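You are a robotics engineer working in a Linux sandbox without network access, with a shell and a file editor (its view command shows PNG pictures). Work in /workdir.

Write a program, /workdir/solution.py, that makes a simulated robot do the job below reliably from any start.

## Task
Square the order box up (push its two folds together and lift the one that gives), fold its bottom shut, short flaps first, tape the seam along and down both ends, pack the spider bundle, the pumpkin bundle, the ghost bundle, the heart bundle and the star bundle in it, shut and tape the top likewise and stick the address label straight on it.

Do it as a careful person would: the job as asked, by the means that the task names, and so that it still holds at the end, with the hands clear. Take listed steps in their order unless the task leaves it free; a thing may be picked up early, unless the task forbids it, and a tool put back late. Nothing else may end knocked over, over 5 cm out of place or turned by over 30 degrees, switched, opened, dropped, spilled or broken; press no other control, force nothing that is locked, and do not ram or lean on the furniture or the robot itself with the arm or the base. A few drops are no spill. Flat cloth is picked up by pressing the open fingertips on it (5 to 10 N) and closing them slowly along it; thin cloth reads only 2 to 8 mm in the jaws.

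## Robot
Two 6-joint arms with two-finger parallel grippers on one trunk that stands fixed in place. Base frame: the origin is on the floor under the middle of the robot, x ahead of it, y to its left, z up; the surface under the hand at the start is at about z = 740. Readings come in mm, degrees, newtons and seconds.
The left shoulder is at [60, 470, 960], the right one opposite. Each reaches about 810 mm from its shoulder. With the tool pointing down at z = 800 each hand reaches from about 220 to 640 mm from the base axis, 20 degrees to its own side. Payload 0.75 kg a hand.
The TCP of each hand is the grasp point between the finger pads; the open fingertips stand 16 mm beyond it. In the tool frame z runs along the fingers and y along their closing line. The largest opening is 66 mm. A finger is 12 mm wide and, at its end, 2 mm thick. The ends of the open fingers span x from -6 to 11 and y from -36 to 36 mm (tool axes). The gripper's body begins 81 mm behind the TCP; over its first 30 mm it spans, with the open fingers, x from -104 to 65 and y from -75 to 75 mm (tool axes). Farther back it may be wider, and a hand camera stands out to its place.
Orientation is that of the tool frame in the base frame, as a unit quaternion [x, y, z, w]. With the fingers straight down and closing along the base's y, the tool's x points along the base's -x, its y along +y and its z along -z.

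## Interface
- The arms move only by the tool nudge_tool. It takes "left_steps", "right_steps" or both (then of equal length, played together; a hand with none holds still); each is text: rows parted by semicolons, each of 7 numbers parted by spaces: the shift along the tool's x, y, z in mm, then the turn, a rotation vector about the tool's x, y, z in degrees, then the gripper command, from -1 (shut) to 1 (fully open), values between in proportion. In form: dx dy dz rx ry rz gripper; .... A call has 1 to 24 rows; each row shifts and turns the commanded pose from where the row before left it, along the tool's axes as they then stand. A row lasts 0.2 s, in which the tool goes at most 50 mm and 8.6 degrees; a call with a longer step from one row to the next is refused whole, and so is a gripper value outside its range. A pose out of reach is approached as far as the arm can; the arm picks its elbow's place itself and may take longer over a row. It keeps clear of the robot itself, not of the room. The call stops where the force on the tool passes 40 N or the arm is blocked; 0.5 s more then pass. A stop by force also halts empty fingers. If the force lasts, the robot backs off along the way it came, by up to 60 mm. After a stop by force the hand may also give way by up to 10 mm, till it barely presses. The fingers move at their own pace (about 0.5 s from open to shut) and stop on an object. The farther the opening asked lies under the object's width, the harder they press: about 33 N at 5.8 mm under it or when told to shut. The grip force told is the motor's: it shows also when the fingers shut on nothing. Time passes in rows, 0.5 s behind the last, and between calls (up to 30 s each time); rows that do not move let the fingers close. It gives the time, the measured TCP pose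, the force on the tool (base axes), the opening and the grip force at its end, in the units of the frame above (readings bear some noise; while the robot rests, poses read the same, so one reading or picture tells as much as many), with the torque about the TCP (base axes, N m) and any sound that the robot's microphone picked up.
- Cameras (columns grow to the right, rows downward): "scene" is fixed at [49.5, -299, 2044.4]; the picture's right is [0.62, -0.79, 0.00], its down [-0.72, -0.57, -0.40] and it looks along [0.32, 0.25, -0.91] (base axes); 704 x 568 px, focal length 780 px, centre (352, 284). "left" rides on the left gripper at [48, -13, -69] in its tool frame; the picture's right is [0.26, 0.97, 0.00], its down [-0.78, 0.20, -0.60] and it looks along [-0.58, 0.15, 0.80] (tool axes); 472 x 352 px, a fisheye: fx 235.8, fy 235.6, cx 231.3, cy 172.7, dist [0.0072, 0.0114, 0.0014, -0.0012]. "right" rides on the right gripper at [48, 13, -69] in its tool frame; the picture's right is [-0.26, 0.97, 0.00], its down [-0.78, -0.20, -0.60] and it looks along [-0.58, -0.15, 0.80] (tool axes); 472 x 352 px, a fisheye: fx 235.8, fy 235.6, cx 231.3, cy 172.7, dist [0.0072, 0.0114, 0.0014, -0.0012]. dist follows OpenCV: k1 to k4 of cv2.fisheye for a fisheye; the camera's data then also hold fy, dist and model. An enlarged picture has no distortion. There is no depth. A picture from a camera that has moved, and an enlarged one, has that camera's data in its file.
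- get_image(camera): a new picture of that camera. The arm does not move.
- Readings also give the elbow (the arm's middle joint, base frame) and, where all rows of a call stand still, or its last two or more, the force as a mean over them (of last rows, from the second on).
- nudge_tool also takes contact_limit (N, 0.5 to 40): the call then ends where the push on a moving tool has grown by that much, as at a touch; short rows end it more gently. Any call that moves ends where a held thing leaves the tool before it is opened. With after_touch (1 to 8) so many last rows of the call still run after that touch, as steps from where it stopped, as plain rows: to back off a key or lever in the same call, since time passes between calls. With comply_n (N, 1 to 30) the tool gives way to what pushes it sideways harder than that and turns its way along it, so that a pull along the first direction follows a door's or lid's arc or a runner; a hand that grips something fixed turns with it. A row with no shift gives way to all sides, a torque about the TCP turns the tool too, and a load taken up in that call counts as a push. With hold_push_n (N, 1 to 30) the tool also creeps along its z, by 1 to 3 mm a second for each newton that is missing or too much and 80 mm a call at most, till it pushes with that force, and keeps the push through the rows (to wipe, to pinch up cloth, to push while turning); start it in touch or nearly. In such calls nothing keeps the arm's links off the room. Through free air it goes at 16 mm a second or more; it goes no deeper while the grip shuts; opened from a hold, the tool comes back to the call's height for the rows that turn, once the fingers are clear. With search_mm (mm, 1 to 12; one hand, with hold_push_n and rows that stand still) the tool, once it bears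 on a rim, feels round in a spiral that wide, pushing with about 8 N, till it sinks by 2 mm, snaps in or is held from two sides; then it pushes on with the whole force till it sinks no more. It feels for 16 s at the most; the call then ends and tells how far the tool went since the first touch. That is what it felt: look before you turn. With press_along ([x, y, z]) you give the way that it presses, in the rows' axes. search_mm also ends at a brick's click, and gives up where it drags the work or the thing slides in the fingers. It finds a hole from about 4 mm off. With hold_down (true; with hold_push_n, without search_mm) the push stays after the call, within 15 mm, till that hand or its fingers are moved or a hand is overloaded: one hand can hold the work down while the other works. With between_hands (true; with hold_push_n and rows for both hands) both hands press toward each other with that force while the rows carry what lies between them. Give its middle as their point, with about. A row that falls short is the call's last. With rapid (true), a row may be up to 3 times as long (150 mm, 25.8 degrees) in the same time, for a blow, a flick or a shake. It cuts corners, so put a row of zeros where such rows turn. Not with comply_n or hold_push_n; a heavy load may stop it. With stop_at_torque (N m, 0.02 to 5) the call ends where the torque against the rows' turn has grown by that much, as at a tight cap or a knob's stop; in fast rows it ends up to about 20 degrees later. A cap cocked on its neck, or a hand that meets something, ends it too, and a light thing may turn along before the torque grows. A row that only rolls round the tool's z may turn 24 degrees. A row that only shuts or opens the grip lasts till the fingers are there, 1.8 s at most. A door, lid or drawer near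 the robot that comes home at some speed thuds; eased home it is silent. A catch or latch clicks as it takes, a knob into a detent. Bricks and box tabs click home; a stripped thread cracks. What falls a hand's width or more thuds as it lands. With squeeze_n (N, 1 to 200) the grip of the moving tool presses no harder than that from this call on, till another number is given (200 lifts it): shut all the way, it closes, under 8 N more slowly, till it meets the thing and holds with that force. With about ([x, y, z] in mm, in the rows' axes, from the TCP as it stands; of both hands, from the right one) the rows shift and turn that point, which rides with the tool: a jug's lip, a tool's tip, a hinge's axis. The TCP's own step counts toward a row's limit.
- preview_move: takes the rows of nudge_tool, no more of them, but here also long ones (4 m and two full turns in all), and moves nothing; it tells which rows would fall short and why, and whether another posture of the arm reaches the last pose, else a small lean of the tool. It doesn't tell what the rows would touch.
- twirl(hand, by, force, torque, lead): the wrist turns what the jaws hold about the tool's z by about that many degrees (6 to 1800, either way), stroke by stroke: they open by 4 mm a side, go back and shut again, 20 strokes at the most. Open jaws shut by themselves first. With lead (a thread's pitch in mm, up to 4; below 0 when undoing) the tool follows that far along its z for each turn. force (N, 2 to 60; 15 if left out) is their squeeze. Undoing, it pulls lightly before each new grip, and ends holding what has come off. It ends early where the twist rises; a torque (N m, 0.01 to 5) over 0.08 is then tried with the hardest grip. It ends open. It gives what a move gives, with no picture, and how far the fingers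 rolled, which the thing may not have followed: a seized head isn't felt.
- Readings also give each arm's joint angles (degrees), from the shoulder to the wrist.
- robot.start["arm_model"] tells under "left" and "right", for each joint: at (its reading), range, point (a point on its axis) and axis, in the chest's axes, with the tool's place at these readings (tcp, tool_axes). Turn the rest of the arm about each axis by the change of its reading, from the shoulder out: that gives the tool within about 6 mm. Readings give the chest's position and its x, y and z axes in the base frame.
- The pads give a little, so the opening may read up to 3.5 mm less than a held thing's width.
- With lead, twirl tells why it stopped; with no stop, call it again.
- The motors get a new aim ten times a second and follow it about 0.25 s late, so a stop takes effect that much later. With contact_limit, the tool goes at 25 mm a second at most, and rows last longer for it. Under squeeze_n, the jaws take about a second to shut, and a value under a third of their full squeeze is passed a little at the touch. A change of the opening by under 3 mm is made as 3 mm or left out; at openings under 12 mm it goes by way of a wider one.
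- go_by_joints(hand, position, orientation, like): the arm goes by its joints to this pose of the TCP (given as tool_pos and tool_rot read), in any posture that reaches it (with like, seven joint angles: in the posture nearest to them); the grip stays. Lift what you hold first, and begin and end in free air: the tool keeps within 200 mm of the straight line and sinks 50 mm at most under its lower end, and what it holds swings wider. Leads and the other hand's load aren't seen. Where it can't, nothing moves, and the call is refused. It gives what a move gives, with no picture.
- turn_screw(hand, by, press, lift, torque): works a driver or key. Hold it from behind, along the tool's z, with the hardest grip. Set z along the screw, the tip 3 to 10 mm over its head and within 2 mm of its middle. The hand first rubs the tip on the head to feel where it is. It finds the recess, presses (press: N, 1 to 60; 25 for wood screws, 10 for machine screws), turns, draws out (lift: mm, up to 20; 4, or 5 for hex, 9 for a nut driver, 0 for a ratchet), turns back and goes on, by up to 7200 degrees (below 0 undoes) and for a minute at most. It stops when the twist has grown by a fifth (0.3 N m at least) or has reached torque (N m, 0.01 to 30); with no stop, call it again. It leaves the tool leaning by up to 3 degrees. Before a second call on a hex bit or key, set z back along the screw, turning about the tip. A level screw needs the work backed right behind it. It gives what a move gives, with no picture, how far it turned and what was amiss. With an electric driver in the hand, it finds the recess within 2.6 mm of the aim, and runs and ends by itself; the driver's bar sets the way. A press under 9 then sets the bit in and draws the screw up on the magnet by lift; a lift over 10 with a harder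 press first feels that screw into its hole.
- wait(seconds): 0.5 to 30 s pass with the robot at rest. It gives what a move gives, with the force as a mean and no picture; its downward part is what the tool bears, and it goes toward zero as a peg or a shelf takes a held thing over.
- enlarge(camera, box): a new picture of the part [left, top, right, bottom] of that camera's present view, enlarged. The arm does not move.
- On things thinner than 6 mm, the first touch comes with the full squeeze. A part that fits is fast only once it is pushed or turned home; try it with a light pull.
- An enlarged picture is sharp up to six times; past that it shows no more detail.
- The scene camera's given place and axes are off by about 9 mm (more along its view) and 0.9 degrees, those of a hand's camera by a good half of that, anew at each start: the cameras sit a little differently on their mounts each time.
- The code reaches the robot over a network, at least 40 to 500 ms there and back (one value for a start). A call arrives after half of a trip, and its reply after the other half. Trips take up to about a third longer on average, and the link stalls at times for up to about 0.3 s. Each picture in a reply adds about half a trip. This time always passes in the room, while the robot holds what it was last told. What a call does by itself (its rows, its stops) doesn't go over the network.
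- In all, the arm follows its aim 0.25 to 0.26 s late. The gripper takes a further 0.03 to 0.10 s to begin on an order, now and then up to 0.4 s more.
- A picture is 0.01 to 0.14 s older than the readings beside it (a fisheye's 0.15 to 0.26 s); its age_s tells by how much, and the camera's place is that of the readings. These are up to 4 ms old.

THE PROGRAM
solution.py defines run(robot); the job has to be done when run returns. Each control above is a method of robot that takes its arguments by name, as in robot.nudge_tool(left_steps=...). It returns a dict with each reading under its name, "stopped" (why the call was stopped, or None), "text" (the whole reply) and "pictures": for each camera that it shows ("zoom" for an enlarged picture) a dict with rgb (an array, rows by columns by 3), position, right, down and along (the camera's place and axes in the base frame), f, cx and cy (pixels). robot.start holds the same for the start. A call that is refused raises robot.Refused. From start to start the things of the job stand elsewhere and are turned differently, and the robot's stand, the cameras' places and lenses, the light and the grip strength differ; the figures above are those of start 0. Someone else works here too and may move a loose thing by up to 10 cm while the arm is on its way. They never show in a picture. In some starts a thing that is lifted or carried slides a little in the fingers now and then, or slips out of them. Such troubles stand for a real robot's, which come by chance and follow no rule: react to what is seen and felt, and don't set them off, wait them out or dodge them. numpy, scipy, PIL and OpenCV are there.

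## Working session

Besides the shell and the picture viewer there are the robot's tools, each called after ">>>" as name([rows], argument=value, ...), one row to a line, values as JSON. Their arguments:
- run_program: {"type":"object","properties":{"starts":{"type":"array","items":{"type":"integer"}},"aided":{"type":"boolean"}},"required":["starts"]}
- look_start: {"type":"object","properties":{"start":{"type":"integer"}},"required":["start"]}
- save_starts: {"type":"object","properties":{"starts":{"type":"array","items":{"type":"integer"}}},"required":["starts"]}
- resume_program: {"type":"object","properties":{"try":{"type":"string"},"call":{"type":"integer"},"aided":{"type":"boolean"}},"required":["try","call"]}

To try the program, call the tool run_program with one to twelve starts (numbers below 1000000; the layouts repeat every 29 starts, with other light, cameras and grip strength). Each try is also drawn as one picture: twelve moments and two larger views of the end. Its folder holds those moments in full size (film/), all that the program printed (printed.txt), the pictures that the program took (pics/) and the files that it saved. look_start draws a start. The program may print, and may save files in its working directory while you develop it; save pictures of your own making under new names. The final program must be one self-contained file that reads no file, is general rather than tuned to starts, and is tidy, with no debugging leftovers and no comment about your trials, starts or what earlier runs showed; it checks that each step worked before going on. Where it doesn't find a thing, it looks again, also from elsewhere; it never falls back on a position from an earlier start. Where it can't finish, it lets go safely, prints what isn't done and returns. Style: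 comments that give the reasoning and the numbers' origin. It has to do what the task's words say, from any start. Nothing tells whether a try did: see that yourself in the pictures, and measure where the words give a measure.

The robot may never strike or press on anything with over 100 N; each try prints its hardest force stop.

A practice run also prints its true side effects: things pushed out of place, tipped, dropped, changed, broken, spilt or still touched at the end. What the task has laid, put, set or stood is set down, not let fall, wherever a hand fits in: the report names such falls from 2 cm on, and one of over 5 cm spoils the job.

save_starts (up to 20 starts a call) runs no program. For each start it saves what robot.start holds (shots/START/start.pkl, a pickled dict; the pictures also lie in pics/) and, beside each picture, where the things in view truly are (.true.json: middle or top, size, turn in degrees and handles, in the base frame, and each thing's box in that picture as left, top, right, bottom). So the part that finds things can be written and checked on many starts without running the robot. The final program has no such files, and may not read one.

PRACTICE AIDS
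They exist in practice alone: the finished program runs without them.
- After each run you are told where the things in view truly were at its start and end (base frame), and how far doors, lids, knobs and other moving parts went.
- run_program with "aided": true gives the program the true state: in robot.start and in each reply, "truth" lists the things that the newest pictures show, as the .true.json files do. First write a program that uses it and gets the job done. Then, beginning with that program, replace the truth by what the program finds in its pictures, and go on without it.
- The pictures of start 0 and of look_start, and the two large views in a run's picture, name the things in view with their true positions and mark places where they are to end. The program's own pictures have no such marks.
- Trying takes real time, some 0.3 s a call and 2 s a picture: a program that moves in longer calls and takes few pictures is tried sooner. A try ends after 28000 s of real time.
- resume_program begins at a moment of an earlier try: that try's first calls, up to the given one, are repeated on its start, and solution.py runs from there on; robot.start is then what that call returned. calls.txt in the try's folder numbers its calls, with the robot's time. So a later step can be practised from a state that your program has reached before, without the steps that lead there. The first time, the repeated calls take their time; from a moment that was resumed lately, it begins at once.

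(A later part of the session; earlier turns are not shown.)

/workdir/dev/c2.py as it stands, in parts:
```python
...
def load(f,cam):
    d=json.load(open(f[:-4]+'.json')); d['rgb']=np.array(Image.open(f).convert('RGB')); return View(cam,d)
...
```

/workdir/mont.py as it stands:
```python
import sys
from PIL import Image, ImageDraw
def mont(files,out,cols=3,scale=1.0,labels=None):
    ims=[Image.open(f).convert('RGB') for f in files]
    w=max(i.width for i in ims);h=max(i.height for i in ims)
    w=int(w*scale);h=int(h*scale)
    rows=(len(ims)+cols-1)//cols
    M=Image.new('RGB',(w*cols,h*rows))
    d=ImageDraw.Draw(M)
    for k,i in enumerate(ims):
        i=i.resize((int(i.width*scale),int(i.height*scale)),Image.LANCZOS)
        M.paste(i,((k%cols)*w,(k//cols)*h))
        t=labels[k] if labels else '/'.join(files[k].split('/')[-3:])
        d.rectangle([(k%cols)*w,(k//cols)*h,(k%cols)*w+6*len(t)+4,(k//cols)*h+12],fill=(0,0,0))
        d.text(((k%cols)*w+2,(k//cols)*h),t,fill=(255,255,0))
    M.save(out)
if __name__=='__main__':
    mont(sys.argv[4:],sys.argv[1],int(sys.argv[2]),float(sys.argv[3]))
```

```bash
cd /workdir && python3 -c "
import json
for t in json.load(open('shots/0/pics/000_scene.true.json')) if True else []:
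    pass
d=json.load(open('shots/0/pics/000_scene.true.json'))
d=d if isinstance(d,list) else d.get('things',d)
for t in d:
    if 'gun' in str(t): print(t)
"; grep -h " gun " runs/078_start30/log.txt | head -3 | cut -c1-900; sed -n 1,100p dev/hooks.py | cut -c1-260
```

```text
30 seek tape gun [ 393. -437.   -6.] 0.76
193 gun [ 395.5 -441.5   -3.7] ([490.0, -431.0, 769.0], [[396.0, -441.0, 769.0]], -5.0, 0)
306 gun [ 395.5 -441.5   -3.7] ([506.0, -430.0, 769.0], [[411.0, -431.0, 769.0]], -10.0, 0)


# ================================================================ development hooks
import re, pickle, glob, os, time, io, traceback
np.set_printoptions(precision=1, suppress=True, linewidth=220)
DEV = dict(stop=None, extra=None, overlay=False)
_G = globals()
class _P(pickle.Pickler):
    def persistent_id(s, o): return o.__name__ if isinstance(o, type) and _G.get(o.__name__) is o and o.__module__ == Pose.__module__ else None
class _U(pickle.Unpickler):
    def persistent_load(s, n): return _G[n]
def dump(o, f):
    with open(f, 'wb') as h: _P(h).dump(o)
def undump(f): return _U(open(f, 'rb')).load()
def log(*a):
    with open('log.txt', 'a') as f: print(Spy.n, *a, file=f)
def say(*a):
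    log(*a)
    if re.search('FAILED|resumed', str(a)): print(Spy.n, *a)
class Spy:
    n = 0; truth = {}; last = None
    def __init__(s, robot):
        s.robot, s.start, s.Refused = robot, robot.start, robot.Refused
        s.take(robot.start)
    def take(s, r):
        if r.get('truth'): Spy.truth = {t['name']: t for t in r['truth']}
        Spy.last = r
    def __getattr__(s, name):
        def call(**kw):
            r = getattr(s.robot, name)(**kw); Spy.n += 1; s.take(r)
            for line in r['text'].split('\n'):
                if re.search(r'heard|short|stopped:|blocked|reach', line) and not line.startswith('stops so'): log('  !!', line[:200])
            if r['stopped']: log('  STOP', r['stopped'][:150])
            return r
        return call
def true_box():
    T = Spy.truth; A, B = [], []
    ang = ' '.join('%s=%.0f' % (''.join(w[0] for w in n.split()[2:3 if 'wall' in n else 4]), t['now']) for n, t in sorted(T.items()) if n.startswith('order box') and 'now' in t)
    if 'order box' not in T: return ang
    t = T['order box']
    return 'front %s yaw %s tilt %s %s' % (np.array(t['centre']), t['yaw'], t['tilt'], ang)
def overlay(view, solids, name):
    im = np.clip(view.rgb, 0, 255).astype(np.uint8); im[view.free < 1, 2] //= 2
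    line = outline_of(solids, view, view.eye, 5)
    for p in line.pixel: cv2.circle(im, tuple(p.round().astype(int)), 1, (0, 255, 0), -1)
    cv2.imwrite(name, im[..., ::-1])
_fit_box = fit_box
def fit_box(rig, box, views, *a, **kw):
    f = _fit_box(rig, box, views, *a, **kw); place = rig.x[42:]
    log('  fit', '+'.join(v.camera[0] for v in views), 'ok ' if f.good else 'BAD', f.points, '%.2f s%.0f' % (f.share, f.surprise), place, 'shear %.0f' % box.shear, box.flaps.round(),
        '| wall', box.panels(place).middle[0], '| true', true_box())
    for v in views: overlay(v, box.panels(place), 'fit_%03d_%s.jpg' % (Spy.n, v.camera[0]))
    return f
_play = Motion.play
def play(self, paths, touching):
    try: _play(self, paths, touching)
    finally:
        fr = [f.name for f in traceback.extract_stack() if f.name not in ('go', 'play', 'run', '<module>', 'g', 'travel', 'to')][-2:]
        log('/'.join(fr), ' | '.join('%s %s err %s F %s w %.0f q %s' % (h[0], a.pose.p.round().astype(int), a.pose.p - a.aim.p, a.force.round().astype(int), a.width, a.q.round().astype(int)) for h, a in self.arm.items() if h in paths))
Motion.play = play
def save(job, k):
    r = job.call('wait', seconds=0.5) if 'left_tool_pos' not in Spy.last else Spy.last
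    dump(({n: v for n, v in vars(job).items() if n != 'robot'}, k, Spy.n, r['right_tool_pos']), 'state_%d_%.1f.pkl' % (Spy.n, r['time']))
def run(robot):
    spy, k = Spy(robot), 0
    if robot.start.get('time', 1) > 0.01:
        fs = [f for f in glob.glob('/workdir/runs/*/state_[0-9]*_*.[0-9].pkl') if abs(float(f.split('_')[-1][:-4]) - robot.start['time']) < 6]
        f = min(sorted(fs, reverse=True), key=lambda f: norm(np.array(undump(f)[3]) - robot.start['right_tool_pos']) + abs(float(f.split('_')[-1][:-4]) - robot.start['time']))
        state, k, Spy.n, p = undump(f)
        print('mismatch', np.array(p) - robot.start['right_tool_pos'], robot.start['time'])
        job = Job.__new__(Job); vars(job).update(state, robot=spy); say('resumed', f); k = DEV.get('jump', {}).get(k, k); vars(job).pop('views', None)
    else:
        job = Job(spy)
    _G['JOB'] = job; marks = []; log('wall', time.strftime('%H:%M:%S'))
    if DEV.get('first'): DEV['first'](job)
    for k, (name, step) in list(enumerate(job.steps()))[k:]:
        log('=====', k, name); _G['STEP'] = k
        try: step()
        except Exception as e:
            say('FAILED', name, repr(e), [(f.name, f.lineno) for f in traceback.extract_tb(e.__traceback__)][-4:]); break
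        save(job, k + 1); marks.append('%d@%d' % (k + 1, Spy.n))
        if k == DEV['stop']: break
    else: marks.append('DONE')
    if DEV['extra']: DEV['extra'](job)
    log('wall', time.strftime('%H:%M:%S'), 'cpu %.0f' % time.process_time()); print(marks[-1] if marks else '')
def peek(camera='scene'):
    """truth only: a scene picture whose truth is logged"""
    if 'truth' in Spy.last:
        JOB.call('get_image', camera=camera); log('  peek', true_box())
def shot(view, solids):
    overlay(view, solids, 'fit_%03d_%s.jpg' % (Spy.n, view.camera[0]))
def true_thing(name):
    t = Spy.truth.get(name)
    return t and (t['centre'], t.get('handles'), t['yaw'], t['tilt'])
def true_roller(job):
    if 'truth' not in Spy.last: return ''
    JOB.call('get_image', camera='scene'); t = Spy.truth.get('red tape gun'); b = Spy.truth.get('order box')
    if not t or not b: return 'unseen'
    c, h = np.array(t['centre'], float), np.array(t['handles'][0], float)
    d = unit(c - h); gy = -job.arm['right'].pose.R[:, 1]; gz = unit(np.cross(d, gy)); gx = turn(-10.3 * gz) @ d
```

```bash
cd /workdir && cat pc; grep -n "roll (" runs/078_start30/log.txt | head -22 | cut -c1-60 | awk -F: '{print $2}' | cut -d' ' -f1,3-5 | tr '\n' ';'; echo; grep -h gunfit runs/078_start30/log.txt | head -4;  grep -h gunfit runs/078_start29/log.txt | head -8; grep -h gunfit runs/078_start33/log.txt | head -8; grep -h gunfit runs/078_start53/log.txt | head -8
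```

```text
#!/usr/bin/env python3
# pc RUN_START call...: paths of the pictures taken at these calls
import sys,glob,os
r,s=sys.argv[1].split('_'); d=f'/workdir/runs/{r}_start{s}'
pc=[int(c[0]) for c in map(str.split,open(d+'/calls.txt')) if c[3] in ('get_image','enlarge')]
pngs=sorted((f for f in glob.glob(d+'/pics/*.png') if not os.path.basename(f).startswith('000_')),key=lambda f:int(os.path.basename(f).split('_')[0]))
m=dict(zip(pc,pngs)); print(*[m[min(m,key=lambda k:abs(k-int(a)))] for a in sys.argv[2:]])
218 (135.5, -50, -6,;222 (125.5, -52, 0,;224 (125.5, -28, 0,;226 (125.5, -4, 0,;229 (127.5, 28, 8,;231 (90, 28, 8,;237 (88, 12.0, 8,;240 (52, 12.0, 8,;246 (10, 12.0, 8,;248 (-30, 12.0, 15,;251 (-70, 12.0, 25,;253 (-102, 12.0, 35,;256 (-108, 26, 50,;258 (-135.5, 18, 62,;260 (-133.5, 2, 66,;264 (-125.5, -10, 61,;269 (-125.5, -12, 61,;273 (-125.5, -32, 61,;277 (-125.5, -52, 61,;281 (-125.5, -52, 48,;285 (-125.5, -52, 38,;288 (-125.5, -52, 28,;
210 gunfit False 181 0.54 [-12.8  -1.4  -6.7   0.1   0.2  -1.9]
214 gunfit False 226 0.54 [-0.1 -0.2 -0.2 -0.1 -0.3 -0.1]
233 gunfit False 145 0.48 [ 3.5  1.3  1.2 -6.5  1.7  5.4]
266 gunfit False 95 0.11 [-1.5  0.6 -5.8  3.9 -0.3  0.5]
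202 gunfit True 358 0.77 [-8.1 -4.1  0.2 -2.  -4.5 -2.4]
206 gunfit True 358 0.75 [-0.9 -1.1 -0.4  0.3 -0.8 -0. ]
225 gunfit True 337 0.70 [ 5.1  1.6  2.4 -2.9  0.2  4.6]
260 gunfit False 360 0.53 [ 0.6  0.2 -3.8  3.7  3.8  5. ]
676 gunfit True 288 0.80 [-9.4 -5.2 -2.1 -1.1 -2.2 -0.8]
680 gunfit True 377 0.77 [ 2.4 -0.7  0.5  0.6 -0.4  0.6]
701 gunfit False 216 0.56 [ 1.   0.8  2.6 -1.2 -1.1  1.6]
735 gunfit False 355 0.50 [ 1.5 -0.  -0.2  4.9  0.6  3.9]
196 gunfit True 171 0.68 [-3.5 -5.7  1.2 -0.3 -2.4 -0.6]
200 gunfit True 174 0.80 [ 0.6 -0.3 -0.6  0.1  0.1  0. ]
218 gunfit False 149 0.42 [-1.8  1.3  2.  -4.5 -0.6  2.8]
255 gunfit True 290 0.64 [ 0.3  0.3 -2.6  4.4  2.1  4.9]
658 gunfit True 160 0.72 [-3.9 -5.2 -2.7  0.3 -0.4 -0.3]
662 gunfit True 165 0.68 [-0.1 -0.8  0.1 -0.3  0.1 -0. ]
682 gunfit False 140 0.52 [ 0.6  1.5  1.3 -7.5 -0.3  6.7]
714 gunfit True 339 0.69 [-3.8  0.9 -2.9  6.9  1.   5.3]
221 gunfit True 162 0.65 [-5.  -3.1 -0.9  0.3 -2.1 -0.1]
225 gunfit True 150 0.71 [-0.1 -0.9  0.4 -0.3  0.1 -0.1]
243 gunfit False 138 0.49 [ 0.1  1.7  1.7 -7.1 -0.8  5.9]
274 gunfit False 231 0.58 [ 0.3  0.1 -0.2  3.9  0.2  4.7]
647 gunfit True 136 0.74 [-3.9 -4.9 -5.4 -0.3  1.1 -0.2]
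651 gunfit True 145 0.73 [-0.3 -0.4 -0.  -0.1 -0.1  0. ]
670 gunfit False 132 0.54 [ 0.6  1.   0.6 -6.  -0.2  5.2]
703 gunfit True 307 0.61 [-0.8 -0.   0.6  5.9  0.9  5.9]
```

```bash
cd /workdir && for s in 29 31; do grep -n "fit l+r+s" runs/078_start$s/log.txt | cut -d: -f2 | cut -d' ' -f1 | tr '\n' ' '; echo; grep " tape \[" runs/078_start$s/log.txt | cut -d' ' -f1 | uniq | tr '\n' ' '; echo; done
```

```text
36 43 48 54 59 115 126 132 144 151 180 299 307 320 573 585 591 603 609 641 647 655 775 782 790 
299 323 775 
37 43 48 107 118 124 136 143 174 290 298 312 656 668 674 686 693 723 729 738 859 999 1143 
290 315 859 999 1143 
```

```bash
cd /workdir && python3 mont.py v/a.png 3 0.95 $(./pc 078_29 297 298 299 773 774 775) $(./pc 078_31 857 858 859)
```

```text
(no output)
```

View /workdir/v/a.png

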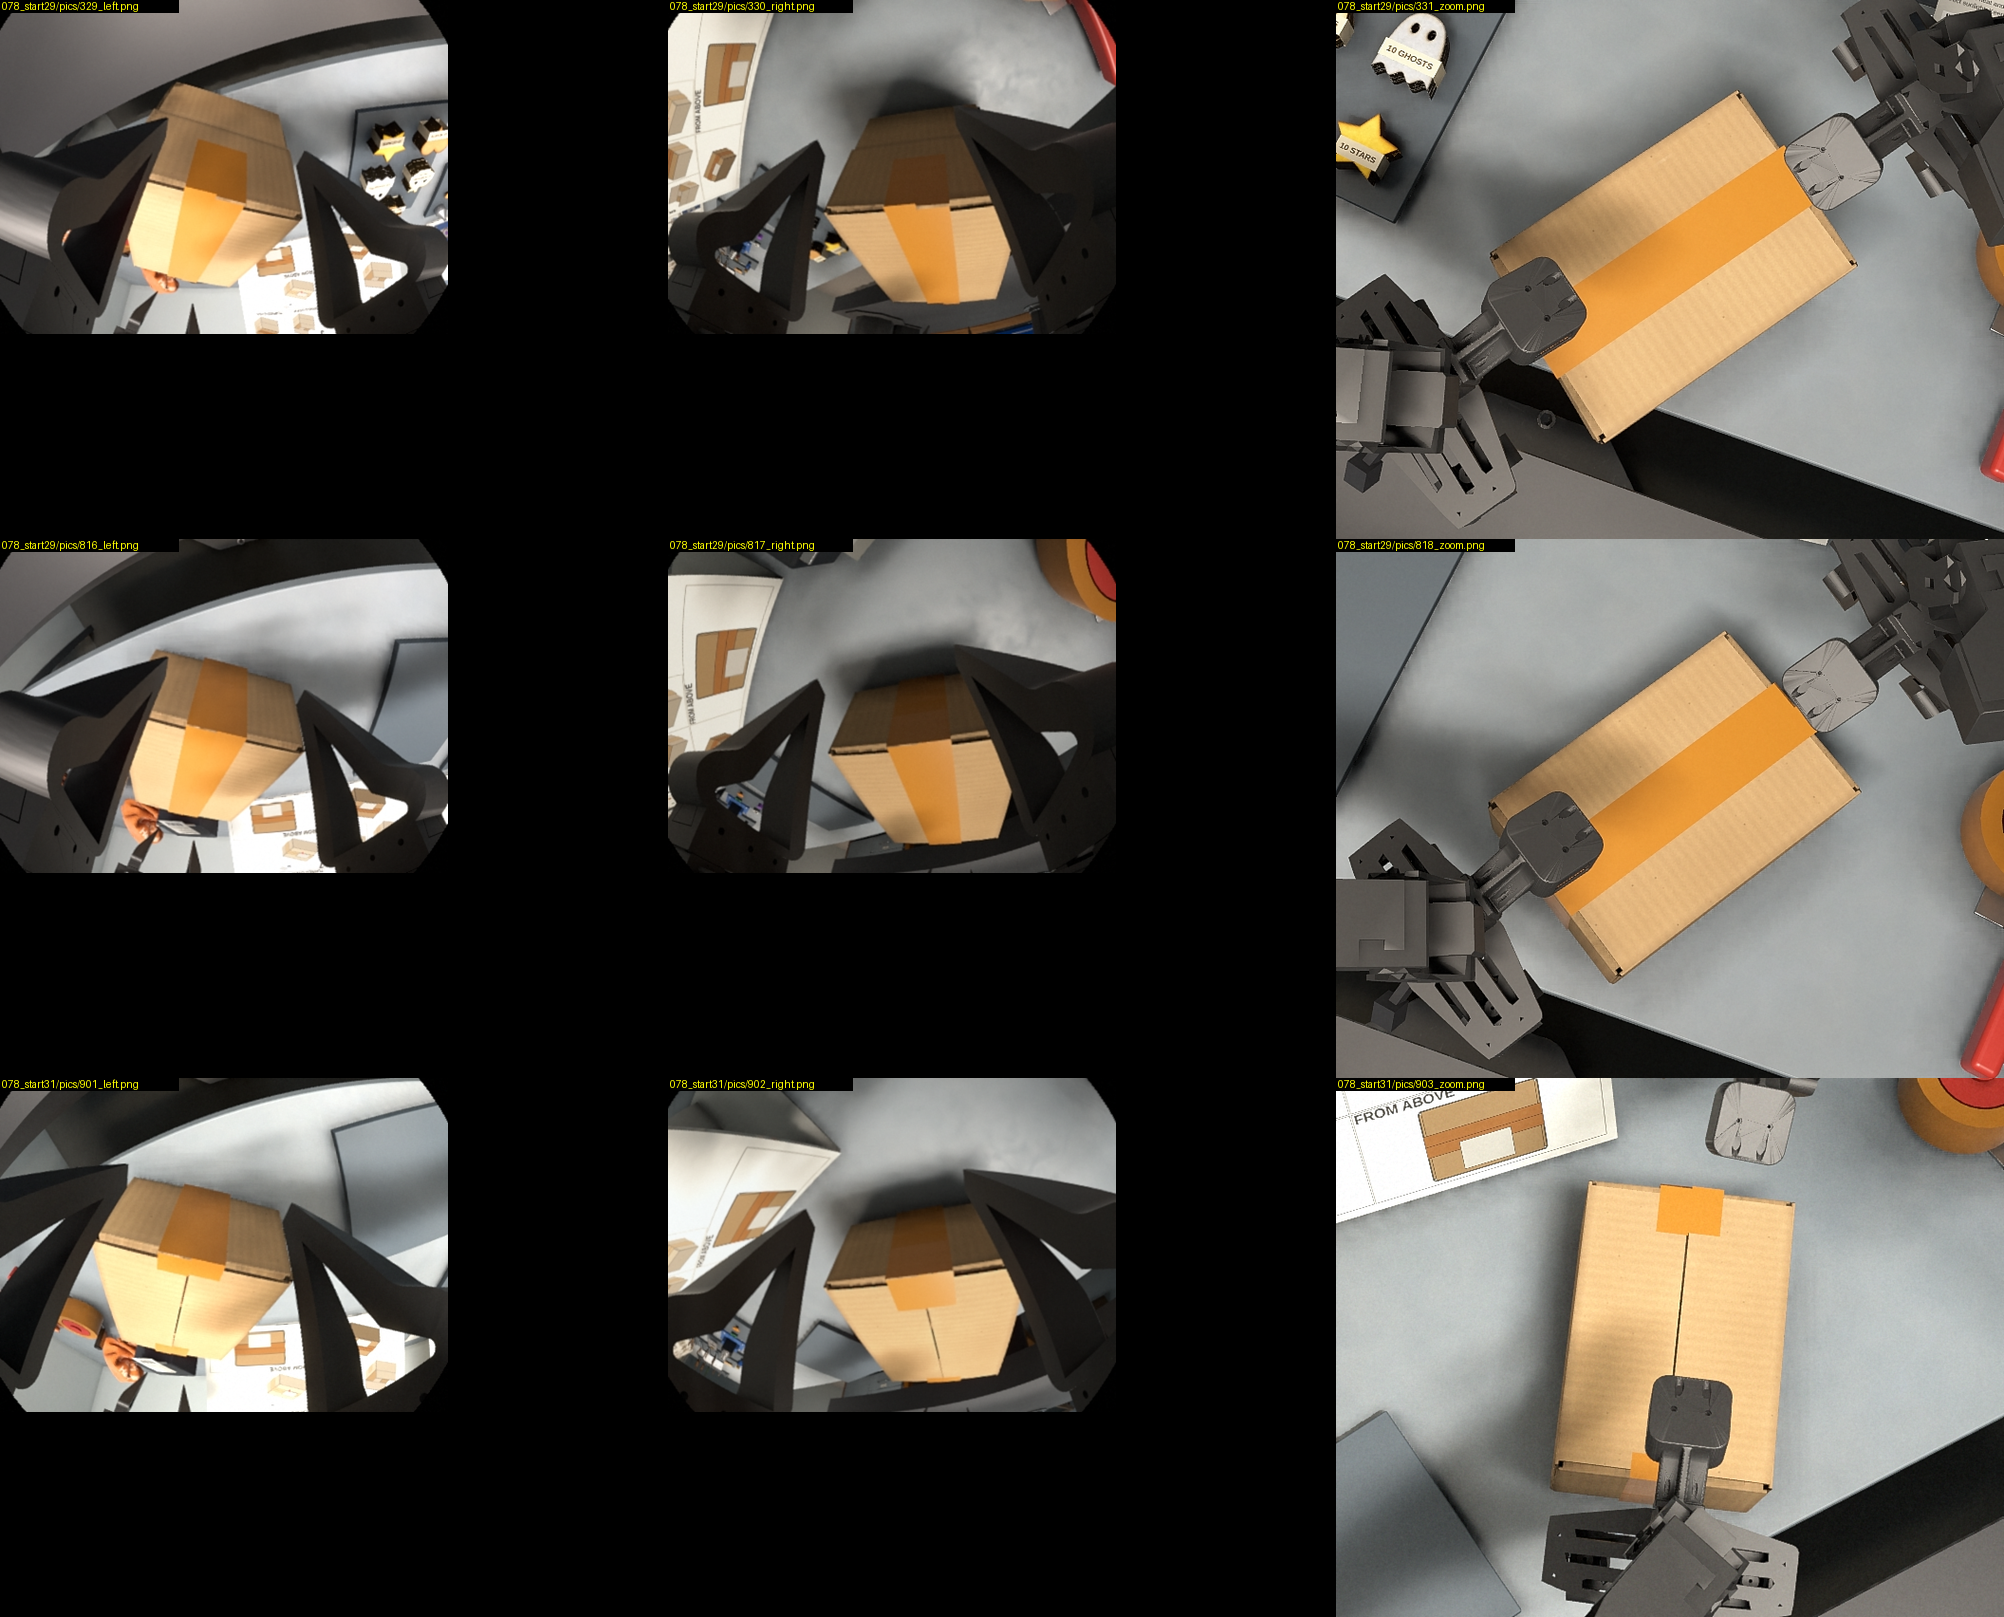

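```bash
cd /workdir && ./ls1 078_31 12 'roll|heard|gunfit' 62 175 | sed 's/boxoff.*//; s/tape_[a-z_]*\///' | tail -n +8; echo; ./ls1 078_53 12 'roll|heard|gunfit' 42 175 | sed 's/boxoff.*//; s/tape_[a-z_]*\///' | tail -n +5
```

```text
770 !! heard: rip
770 roll r [549 -182 977] err [-2.4 -1.3 -9.4] F [11 -1 -4] w 23
771 roll r [549 -178 979] err [-1.8 -1.9 -7.4] F [0 -5 -6] w 23
772 roll (125.5, -52, 0, (-4, 0)) [120.6 -0.7 -50.6] [1.3 6.8 6.7] [-4.4 0. 0. ] true [127.5 0.8 -51.5] 
773 !! heard: snap, rip
773 roll r [549 -178 997] err [-1. -2.9 -11.9] F [4 -4 -8] w 23
774 roll (125.5, -28, 0, (-4, 0)) [120.5 -1.7 -31.9] [1.3 8.1 9.5] [-4.8 0. 0. ] true [128.3 -0.4 -33.8] 
775 !! heard: rip
775 roll r [550 -177 1025] err [-0.8 -3.3 -11. ] F [5 -3 -8] w 23
776 roll (125.5, -4, 0, (-4, 0)) [120.1 -0.8 -4.1] [1.3 8.6 9.6] [-5.2 0. 0. ] true [126.5 -0.3 -5.4] 
777 !! heard: rip
777 roll r [535 -163 1063] err [1.3 -1.3 -7.7] F [1 1 -6] w 22
778 roll r [533 -165 1062] err [2.5 -1.1 -7.1] F [6 4 -3] w 22
779 roll r [530 -167 1061] err [2.1 -1.2 -7.8] F [7 3 -3] w 22
780 roll (127.5, 28, 8, (0, 0)) [127.3 0.2 27.8] [-0.4 2. 7.3] [0. 0. 0.] true [98.2 5.1 29.3] 
781 roll r [499 -146 1063] err [1.3 -1.6 -6. ] F [6 4 -2] w 22
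782 roll (90, 28, 8, (0, 0)) [90.3 -1.5 29.7] [-0.6 3. 6.2] [0. 0. 0.] true [62.2 2.7 31. ] 
784 gunfit False 136 0.47 [1.4 1.3 1.1 -6.8 -1.4 5.4]
785 roller [62.1 3. 30.3] true [63.4 3.6 30.5] 
786 !! heard: rip
786 roll r [492 -142 1046] err [-3. -1.3 -7.5] F [5 3 2] w 22
787 roll r [496 -143 1046] err [-4.4 -1.7 -6.8] F [-4 -2 -3] w 22
788 roll (88, 12.0, 8, (0, -4.5)) [86.6 -1.8 11.3] [4.9 6.6 6.2] [0. 0. -0.7] true [85.9 -2.9 11.7] 
789 roll r [470 -123 1046] err [-1.9 -3.1 -6.6] F [5 3 1] w 22
790 roll (52, 12.0, 8, (0, -4.5)) [55.3 -1.9 11.5] [2.6 7.9 6.2] [0. 0. -0.5] true [56.5 -1.8 11.2] 
795 roll r [435 -96 1047] err [-1.4 -3.9 -6.5] F [4 4 0] w 22
796 roll (10, 12.0, 8, (0, -4.5)) [13.2 0.9 11.5] [0.3 7.3 6.2] [0. 0. -0.5] true [10.9 2.5 11.1] 
797 !! heard: snap
797 roll r [379 -57 1047] err [-2.5 -2.7 -5.6] F [3 3 -3] w 22
798 roll (-30, 12.0, 15, (0, -4.5)) [-32.9 1.3 12.1] [2.4 6.4 6.2] [0. 0. -0.1] true [-36.2 1.7 11.6] 
799 roll r [318 -15 1044] err [-3.5 -0.5 -2.4] F [-2 -4 -5] w 22
800 roll r [319 -18 1041] err [-3.5 0.9 -6.5] F [2 7 -2] w 22
801 roll (-70, 12.0, 25, (0, -4.5)) [-69.5 1.5 12.5] [6.1 2. 6.2] [0. 0. 0.8] true [-70.4 2.6 11.2] 
802 roll r [263 18 1033] err [-6. 1.2 -1.9] F [-1 -6 -6] w 22
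803 !! heard: rip
803 roll r [265 15 1032] err [-6.7 2.9 -3. ] F [-1 7 -2] w 22
804 roll (-102, 12.0, 35, (0, -4.5)) [-103.7 2.1 13.4] [12.1 -1.7 6.2] [0. 0. 1.3] true [-103.7 4.4 11.8] 
805 roll r [226 41 1027] err [-5.1 2.5 7.5] F [1 -7 -6] w 22
806 roll r [223 40 1020] err [-5.3 2.8 6.8] F [0 0 -2] w 22
807 roll (-108, 26, 50, (0, 0)) [-106.1 1.8 29.4] [9.2 -6.2 -2.6] [0. 0. 0.] true [-107.4 5.1 27. ] 
808 roll r [175 71 979] err [-5.1 2.4 6.3] F [2 -7 -4] w 22
809 roll (-135.5, 18, 62, (0, 0)) [-134.2 0.5 17.3] [8.4 -6.5 -2.2] [0. 0. 0.] true [-131.6 3.3 18.9] 
810 roll r [170 76 953] err [-4.7 3.8 7.3] F [1 -4 -3] w 22
811 roll (-133.5, 2, 66, (0, 0)) [-133.9 1.7 1.8] [8.6 -7.7 -2. ] [0. 0. 0.] true [-129.8 5.4 3.9] 
812 !! heard: rip
812 roll r [181 62 950] err [-7.4 0.6 0.2] F [-7 9 -5] w 23
813 roll r [186 65 954] err [-5.6 0.5 2.4] F [-3 -1 -5] w 24
814 roll (-125.5, -10, 61, (4.5, 0)) [-121.2 -0.3 -10.4] [8.6 -3.4 -0.1] [3.5 0. 0. ] true [-128.1 -15.5 -18.4] 
816 gunfit False 79 0.25 [-0.2 0. -1.9 7.1 6.2 -3.1]
817 roller [-121.2 -0.3 -10.4] true [-127. -15.6 -16.5] 
818 !! heard: rip
818 roll r [187 64 952] err [-6.1 0.4 1.9] F [-6 7 -3] w 24
819 roll (-125.5, -12, 61, (4.5, 0)) [-119.2 0. -11.9] [8.6 -3.5 -0.1] [5.5 0. 0. ] true [-128. -17.2 -21.7] 
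820 roll r [188 63 937] err [-6.8 1.2 7.8] F [-5 4 -2] w 24
821 roll r [188 62 934] err [-7.1 1.1 8.6] F [-6 4 -1] w 24

654 roll r [573 -200 974] err [-0.5 -0.7 -0.8] F [4 0 -4] w 22
655 roll (135.5, -50, -6, (0, 0)) [135.2 -1.7 -50.6] [0.2 1.2 0.5] [0. 0. 0.] true [138.4 -2.7 -50.9] 
656 !! heard: rip
656 roll r [548 -184 969] err [-0.9 -3.6 -8.4] F [12 -1 -5] w 23
657 !! heard: rip
657 roll r [550 -180 980] err [-1.3 -2.8 -2.8] F [-1 -5 -5] w 23
658 roll (125.5, -52, 0, (-4, 0)) [124.4 -0.2 -48.8] [0.2 6. 3.1] [-0.8 0. 0. ] true [127.8 0.9 -50.9] 
659 !! heard: snap, rip
659 roll r [550 -179 994] err [-0.8 -2.8 -10. ] F [7 -3 -8] w 23
660 roll r [550 -179 998] err [-0.6 -3.4 -10.2] F [5 -4 -7] w 23
661 roll (125.5, -28, 0, (-4, 0)) [123.6 -0.9 -29.9] [0.2 7.1 8.6] [-1.8 0. 0. ] true [126.7 -0.1 -31.4] 
662 !! heard: rip
662 roll r [551 -178 1024] err [0.3 -2.9 -9.9] F [6 -4 -8] w 23
663 roll (125.5, -4, 0, (-4, 0)) [123.2 0.5 -4.1] [0.2 6.8 8.7] [-2.1 0. 0. ] true [126.9 1.6 -5.4] 
664 !! heard: rip
664 roll r [532 -161 1062] err [1.7 0.3 -7. ] F [1 0 -6] w 22
665 roll r [531 -164 1059] err [1.2 1. -7.5] F [6 3 -3] w 22
666 roll (127.5, 28, 8, (0, 0)) [127. 2.8 28. ] [2.1 1.3 7.2] [-0. 0. 0.] true [101.6 2.8 28.9] 
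667 roll r [499 -145 1061] err [0.9 0.7 -6.5] F [6 3 -3] w 22
668 roll (90, 28, 8, (0, 0)) [90.5 0.8 28.9] [1.7 0.7 6.5] [0. 0. 0.] true [64.5 3.5 29.7] 
670 gunfit False 132 0.54 [0.6 1. 0.6 -6. -0.2 5.2]
671 roller [65.1 1.5 30.1] true [65.1 2.7 29.7] 
672 roll r [491 -144 1044] err [-4.1 -0.4 -7.6] F [4 3 1] w 22
673 !! heard: rip
673 roll r [498 -144 1044] err [-3.4 -0.8 -7. ] F [-5 -2 -4] w 22
674 roll (88, 12.0, 8, (0, -4.5)) [87.8 -0.7 11.9] [6.7 5.5 6.5] [0. 0. -0.1] true [82.3 -1.4 11.5] 
675 !! heard: rip
675 roll r [470 -124 1044] err [-2.4 -1.8 -7.3] F [5 2 1] w 22
676 roll (52, 12.0, 8, (0, -4.5)) [53.9 -0.9 11.7] [5.4 6.1 6.5] [0. 0. -0.3] true [48.7 -2.9 11.3] 
681 !! heard: rip
681 roll r [435 -97 1044] err [-1.7 -2. -7.3] F [5 4 0] w 22
682 roll (10, 12.0, 8, (0, -4.5)) [11.1 -0.8 11.7] [4.7 6.6 6.5] [0. 0. -0.3] true [3.1 0.5 11.5] 
683 !! heard: rip
683 roll r [383 -61 1044] err [-1.4 -3.7 -5.9] F [3 3 3] w 22
684 roll (-30, 12.0, 15, (0, -4.5)) [-29.7 -1.1 12.4] [4.4 7.4 6.5] [0. 0. 0.2] true [-35.6 -0.8 10.9] 
685 !! heard: rip, rip
685 roll r [321 -15 1041] err [-2.5 -1.6 -3.6] F [-1 -5 -2] w 22
686 !! heard: rip
```

```bash
cd /workdir; head -c 1500 runs/078_start31/calls.txt | tail -c 600
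```

```text
ool
46 96.9 s get_image
47 97.0 s get_image
48 97.2 s enlarge
49 99.1 s nudge_tool
50 100.3 s nudge_tool
51 101.1 s nudge_tool
52 101.9 s nudge_tool
53 102.7 s nudge_tool
54 103.5 s nudge_tool
55 104.3 s nudge_tool
56 105.0 s nudge_tool
57 106.2 s nudge_tool
58 108.2 s nudge_tool
59 109.2 s nudge_tool
60 110.6 s nudge_tool
61 112.0 s nudge_tool
62 113.0 s nudge_tool
63 114.0 s nudge_tool
64 114.8 s nudge_tool
65 117.2 s nudge_tool
66 117.3 s get_image
67 119.6 s nudge_tool
68 119.7 s get_image
69 119.8 s enlarge
70 124.8 s nudge_tool
71 124.9 s get_image
72 126.2 s nudge_tool
73 126.3 s get_im
```

```bash
cd /workdir && for s in 36 37 30 48 53; do echo "== $s"; grep -E "fold_long_flaps/start|trying again|place choose_stand" runs/078_start$s/log.txt | sed -e 's/ q \[[^]]*\]//g; s/\[ */[/g; s/  */ /g; s/fold_long_flaps.//' | grep -v "F \[[-0-9 ]* -[0-9]*\] w 0$" | cut -c1-150 | head -22; done; ./lr 078_37 143 153 '' 190
```

```text
== 36
32 place choose_stand [340. -150. -49.] room 14 ease 12
156 start l [323 -35 1003] err [2.2 0.4 3.1] F [1 0 1] w 0
157 start l [280 -66 968] err [-0.5 0.6 -0.4] F [1 -1 8] w 0
163 start r [244 -115 998] err [2.7 0.7 -1.3] F [0 0 2] w 0
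163 the right hand cannot turn on to [252. -108. 988.]; trying again ['attempt', ', 'start']
191 start l [319 -36 1001] err [-1.1 0.3 1.1] F [1 -1 0] w 0
192 start l [302 -53 962] err [22.6 13.5 -6.2] F [5 15 6] w 0
193 a long flap jams; trying again ['attempt', ', 'start']
221 start l [315 -75 1002] err [0.4 1.3 2.3] F [0 -1 3] w 0
222 start l [311 -108 956] err [20. 13.4 -12.5] F [-2 28 13] w 0
== 37
34 place choose_stand [330. -160. -49.] room 9 ease 6
150 start l [311 -41 1005] err [-0. 0.3 4.9] F [0 -1 2] w 0
151 start l [283 -65 978] err [12. 7.1 9.6] F [-1 18 16] w 0
152 a long flap jams; trying again ['attempt', ', 'start']
178 start l [315 -49 1000] err [0.1 -0.3 -0. ] F [1 -2 2] w 0
179 start l [289 -75 963] err [12.1 7.4 -5.6] F [2 10 9] w 0
184 start r [241 -133 998] err [1.1 -0. -1.2] F [0 0 2] w 0
185 start r [277 -103 949] err [-3.6 -4.9 -16.1] F [-1 2 7] w 0
186 a long flap jams; trying again ['attempt', ', 'start']
214 start l [307 -53 1003] err [0.7 0.8 3.4] F [0 0 2] w 0
215 start l [302 -82 956] err [22.8 14.5 -12.4] F [-1 26 14] w 0
== 30
31 place choose_stand [390. -110. -42.] room 15 ease 15
150 start l [363 0 1003] err [-0.5 -0.1 3.2] F [1 -2 2] w 0
151 start l [329 -34 971] err [0.6 3. 2.9] F [-1 0 8] w 0
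157 start r [297 -90 999] err [0.8 1.1 -0.2] F [1 1 2] w 0
158 start r [334 -57 957] err [0.8 -5.1 -8.6] F [0 1 8] w 0
311 no tape; trying again
447 no tape; trying again
766 the star bundle has slipped out; trying again ['attempt', 'hand_over', 'take_bundle']
797 the fingers have missed the star bundle; trying again ['attempt', 'hand_over', 'take_bundle']
== 48
31 place choose_stand [350. -110. -35.] room 24 ease 18
159 start l [308 -1 1003] err [-0.4 0.8 3.4] F [0 -1 1] w 0
160 start l [276 -41 967] err [-1.6 -0. -1.3] F [-4 2 13] w 0
165 start r [252 -99 998] err [1. -1.1 -2.1] F [0 1 3] w 0
166 start r [287 -59 959] err [3.3 -2.8 -6.9] F [1 3 10] w 0
311 no tape; trying again
649 place choose_stand [360. -110. -42.] room 29 ease 15
698 start l [335 -19 930] err [-0.2 0.1 2.9] F [0 0 1] w 0
699 start l [300 -55 895] err [-1. 0.6 -0.7] F [-5 8 12] w 0
704 start r [270 -111 926] err [0.1 -0.1 -1.2] F [1 0 2] w 0
705 start r [307 -72 894] err [0.6 -0.4 1. ] F [1 3 14] w 0
897 the label has stayed on its feeder; trying again ['lay_label', 'take_label']
925 the label has stayed on its feeder; trying again ['lay_label', 'take_label']
== 53
34 place choose_stand [350. -110. -35.] room 24 ease 19
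163 start l [307 -6 1002] err [-0.1 -0.3 2.8] F [1 -2 1] w 0
164 start l [275 -45 966] err [-1.4 1.5 -2.7] F [-5 7 15] w 0
169 start r [251 -104 1000] err [0.8 -0.8 -0.1] F [0 0 2] w 0
170 start r [284 -62 959] err [1.2 -1.9 -6.1] F [1 3 11] w 0
537 place choose_stand [350. -110. -42.] room 20 ease 15
588 start l [335 -17 932] err [2.3 -0.1 4.6] F [1 -1 2] w 0
589 start l [295 -55 896] err [-2.9 -0.3 0.5] F [-4 6 13] w 0
594 start r [266 -109 928] err [-1.2 0.1 0.7] F [-1 0 3] w 0
595 start r [303 -70 888] err [0.1 -0.6 -4.9] F [1 3 13] w 0
144 fit l+r+s ok 295 0.83 s2 [315.1 -138.6 -52.1] shear 87 [-1. 82. -1. 87.] | true front [257. -183. 861.] yaw -53.0 tilt 90 b=93 lb=86 l=87 rb=83 r=87
145 fold_long_flaps r [318 -137 963] err [0.5 -0.7 -0.4] F [1 0 2] w 33
146 fold_long_flaps r [317 -137 905] err [-0.6 -0.1 0.2] F [1 1 2] w 33
147 fold_long_flaps/grip r [316 -137 903] err [-1. -0.4 -1. ] F [0 -1 1] w 60
148 fold_long_flaps r [317 -136 889] err [-0.9 0.3 0.5] F [2 1 3] w 59
149 peek front [257. -183. 861.] yaw -53.0 tilt 90 b=92 lb=97 l=88 rb=91 r=88
150 fold_long_flaps/start l [311 -41 1005] err [-0. 0.3 4.9] F [0 -1 2] w 0
151 fold_long_flaps/start l [283 -65 978] err [12. 7.1 9.6] F [-1 18 16] w 0
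152 peek front [259. -186. 861.] yaw -52.0 tilt 90 bb=27 b=92 lb=98 l=88 rb=93 r=88
152 a long flap jams; trying again ['attempt', 'fold_long_flaps', 'start']
153 again/back_off r [317 -140 885] err [-0.2 -0.3 -0.8] F [-1 -3 6] w 59
```

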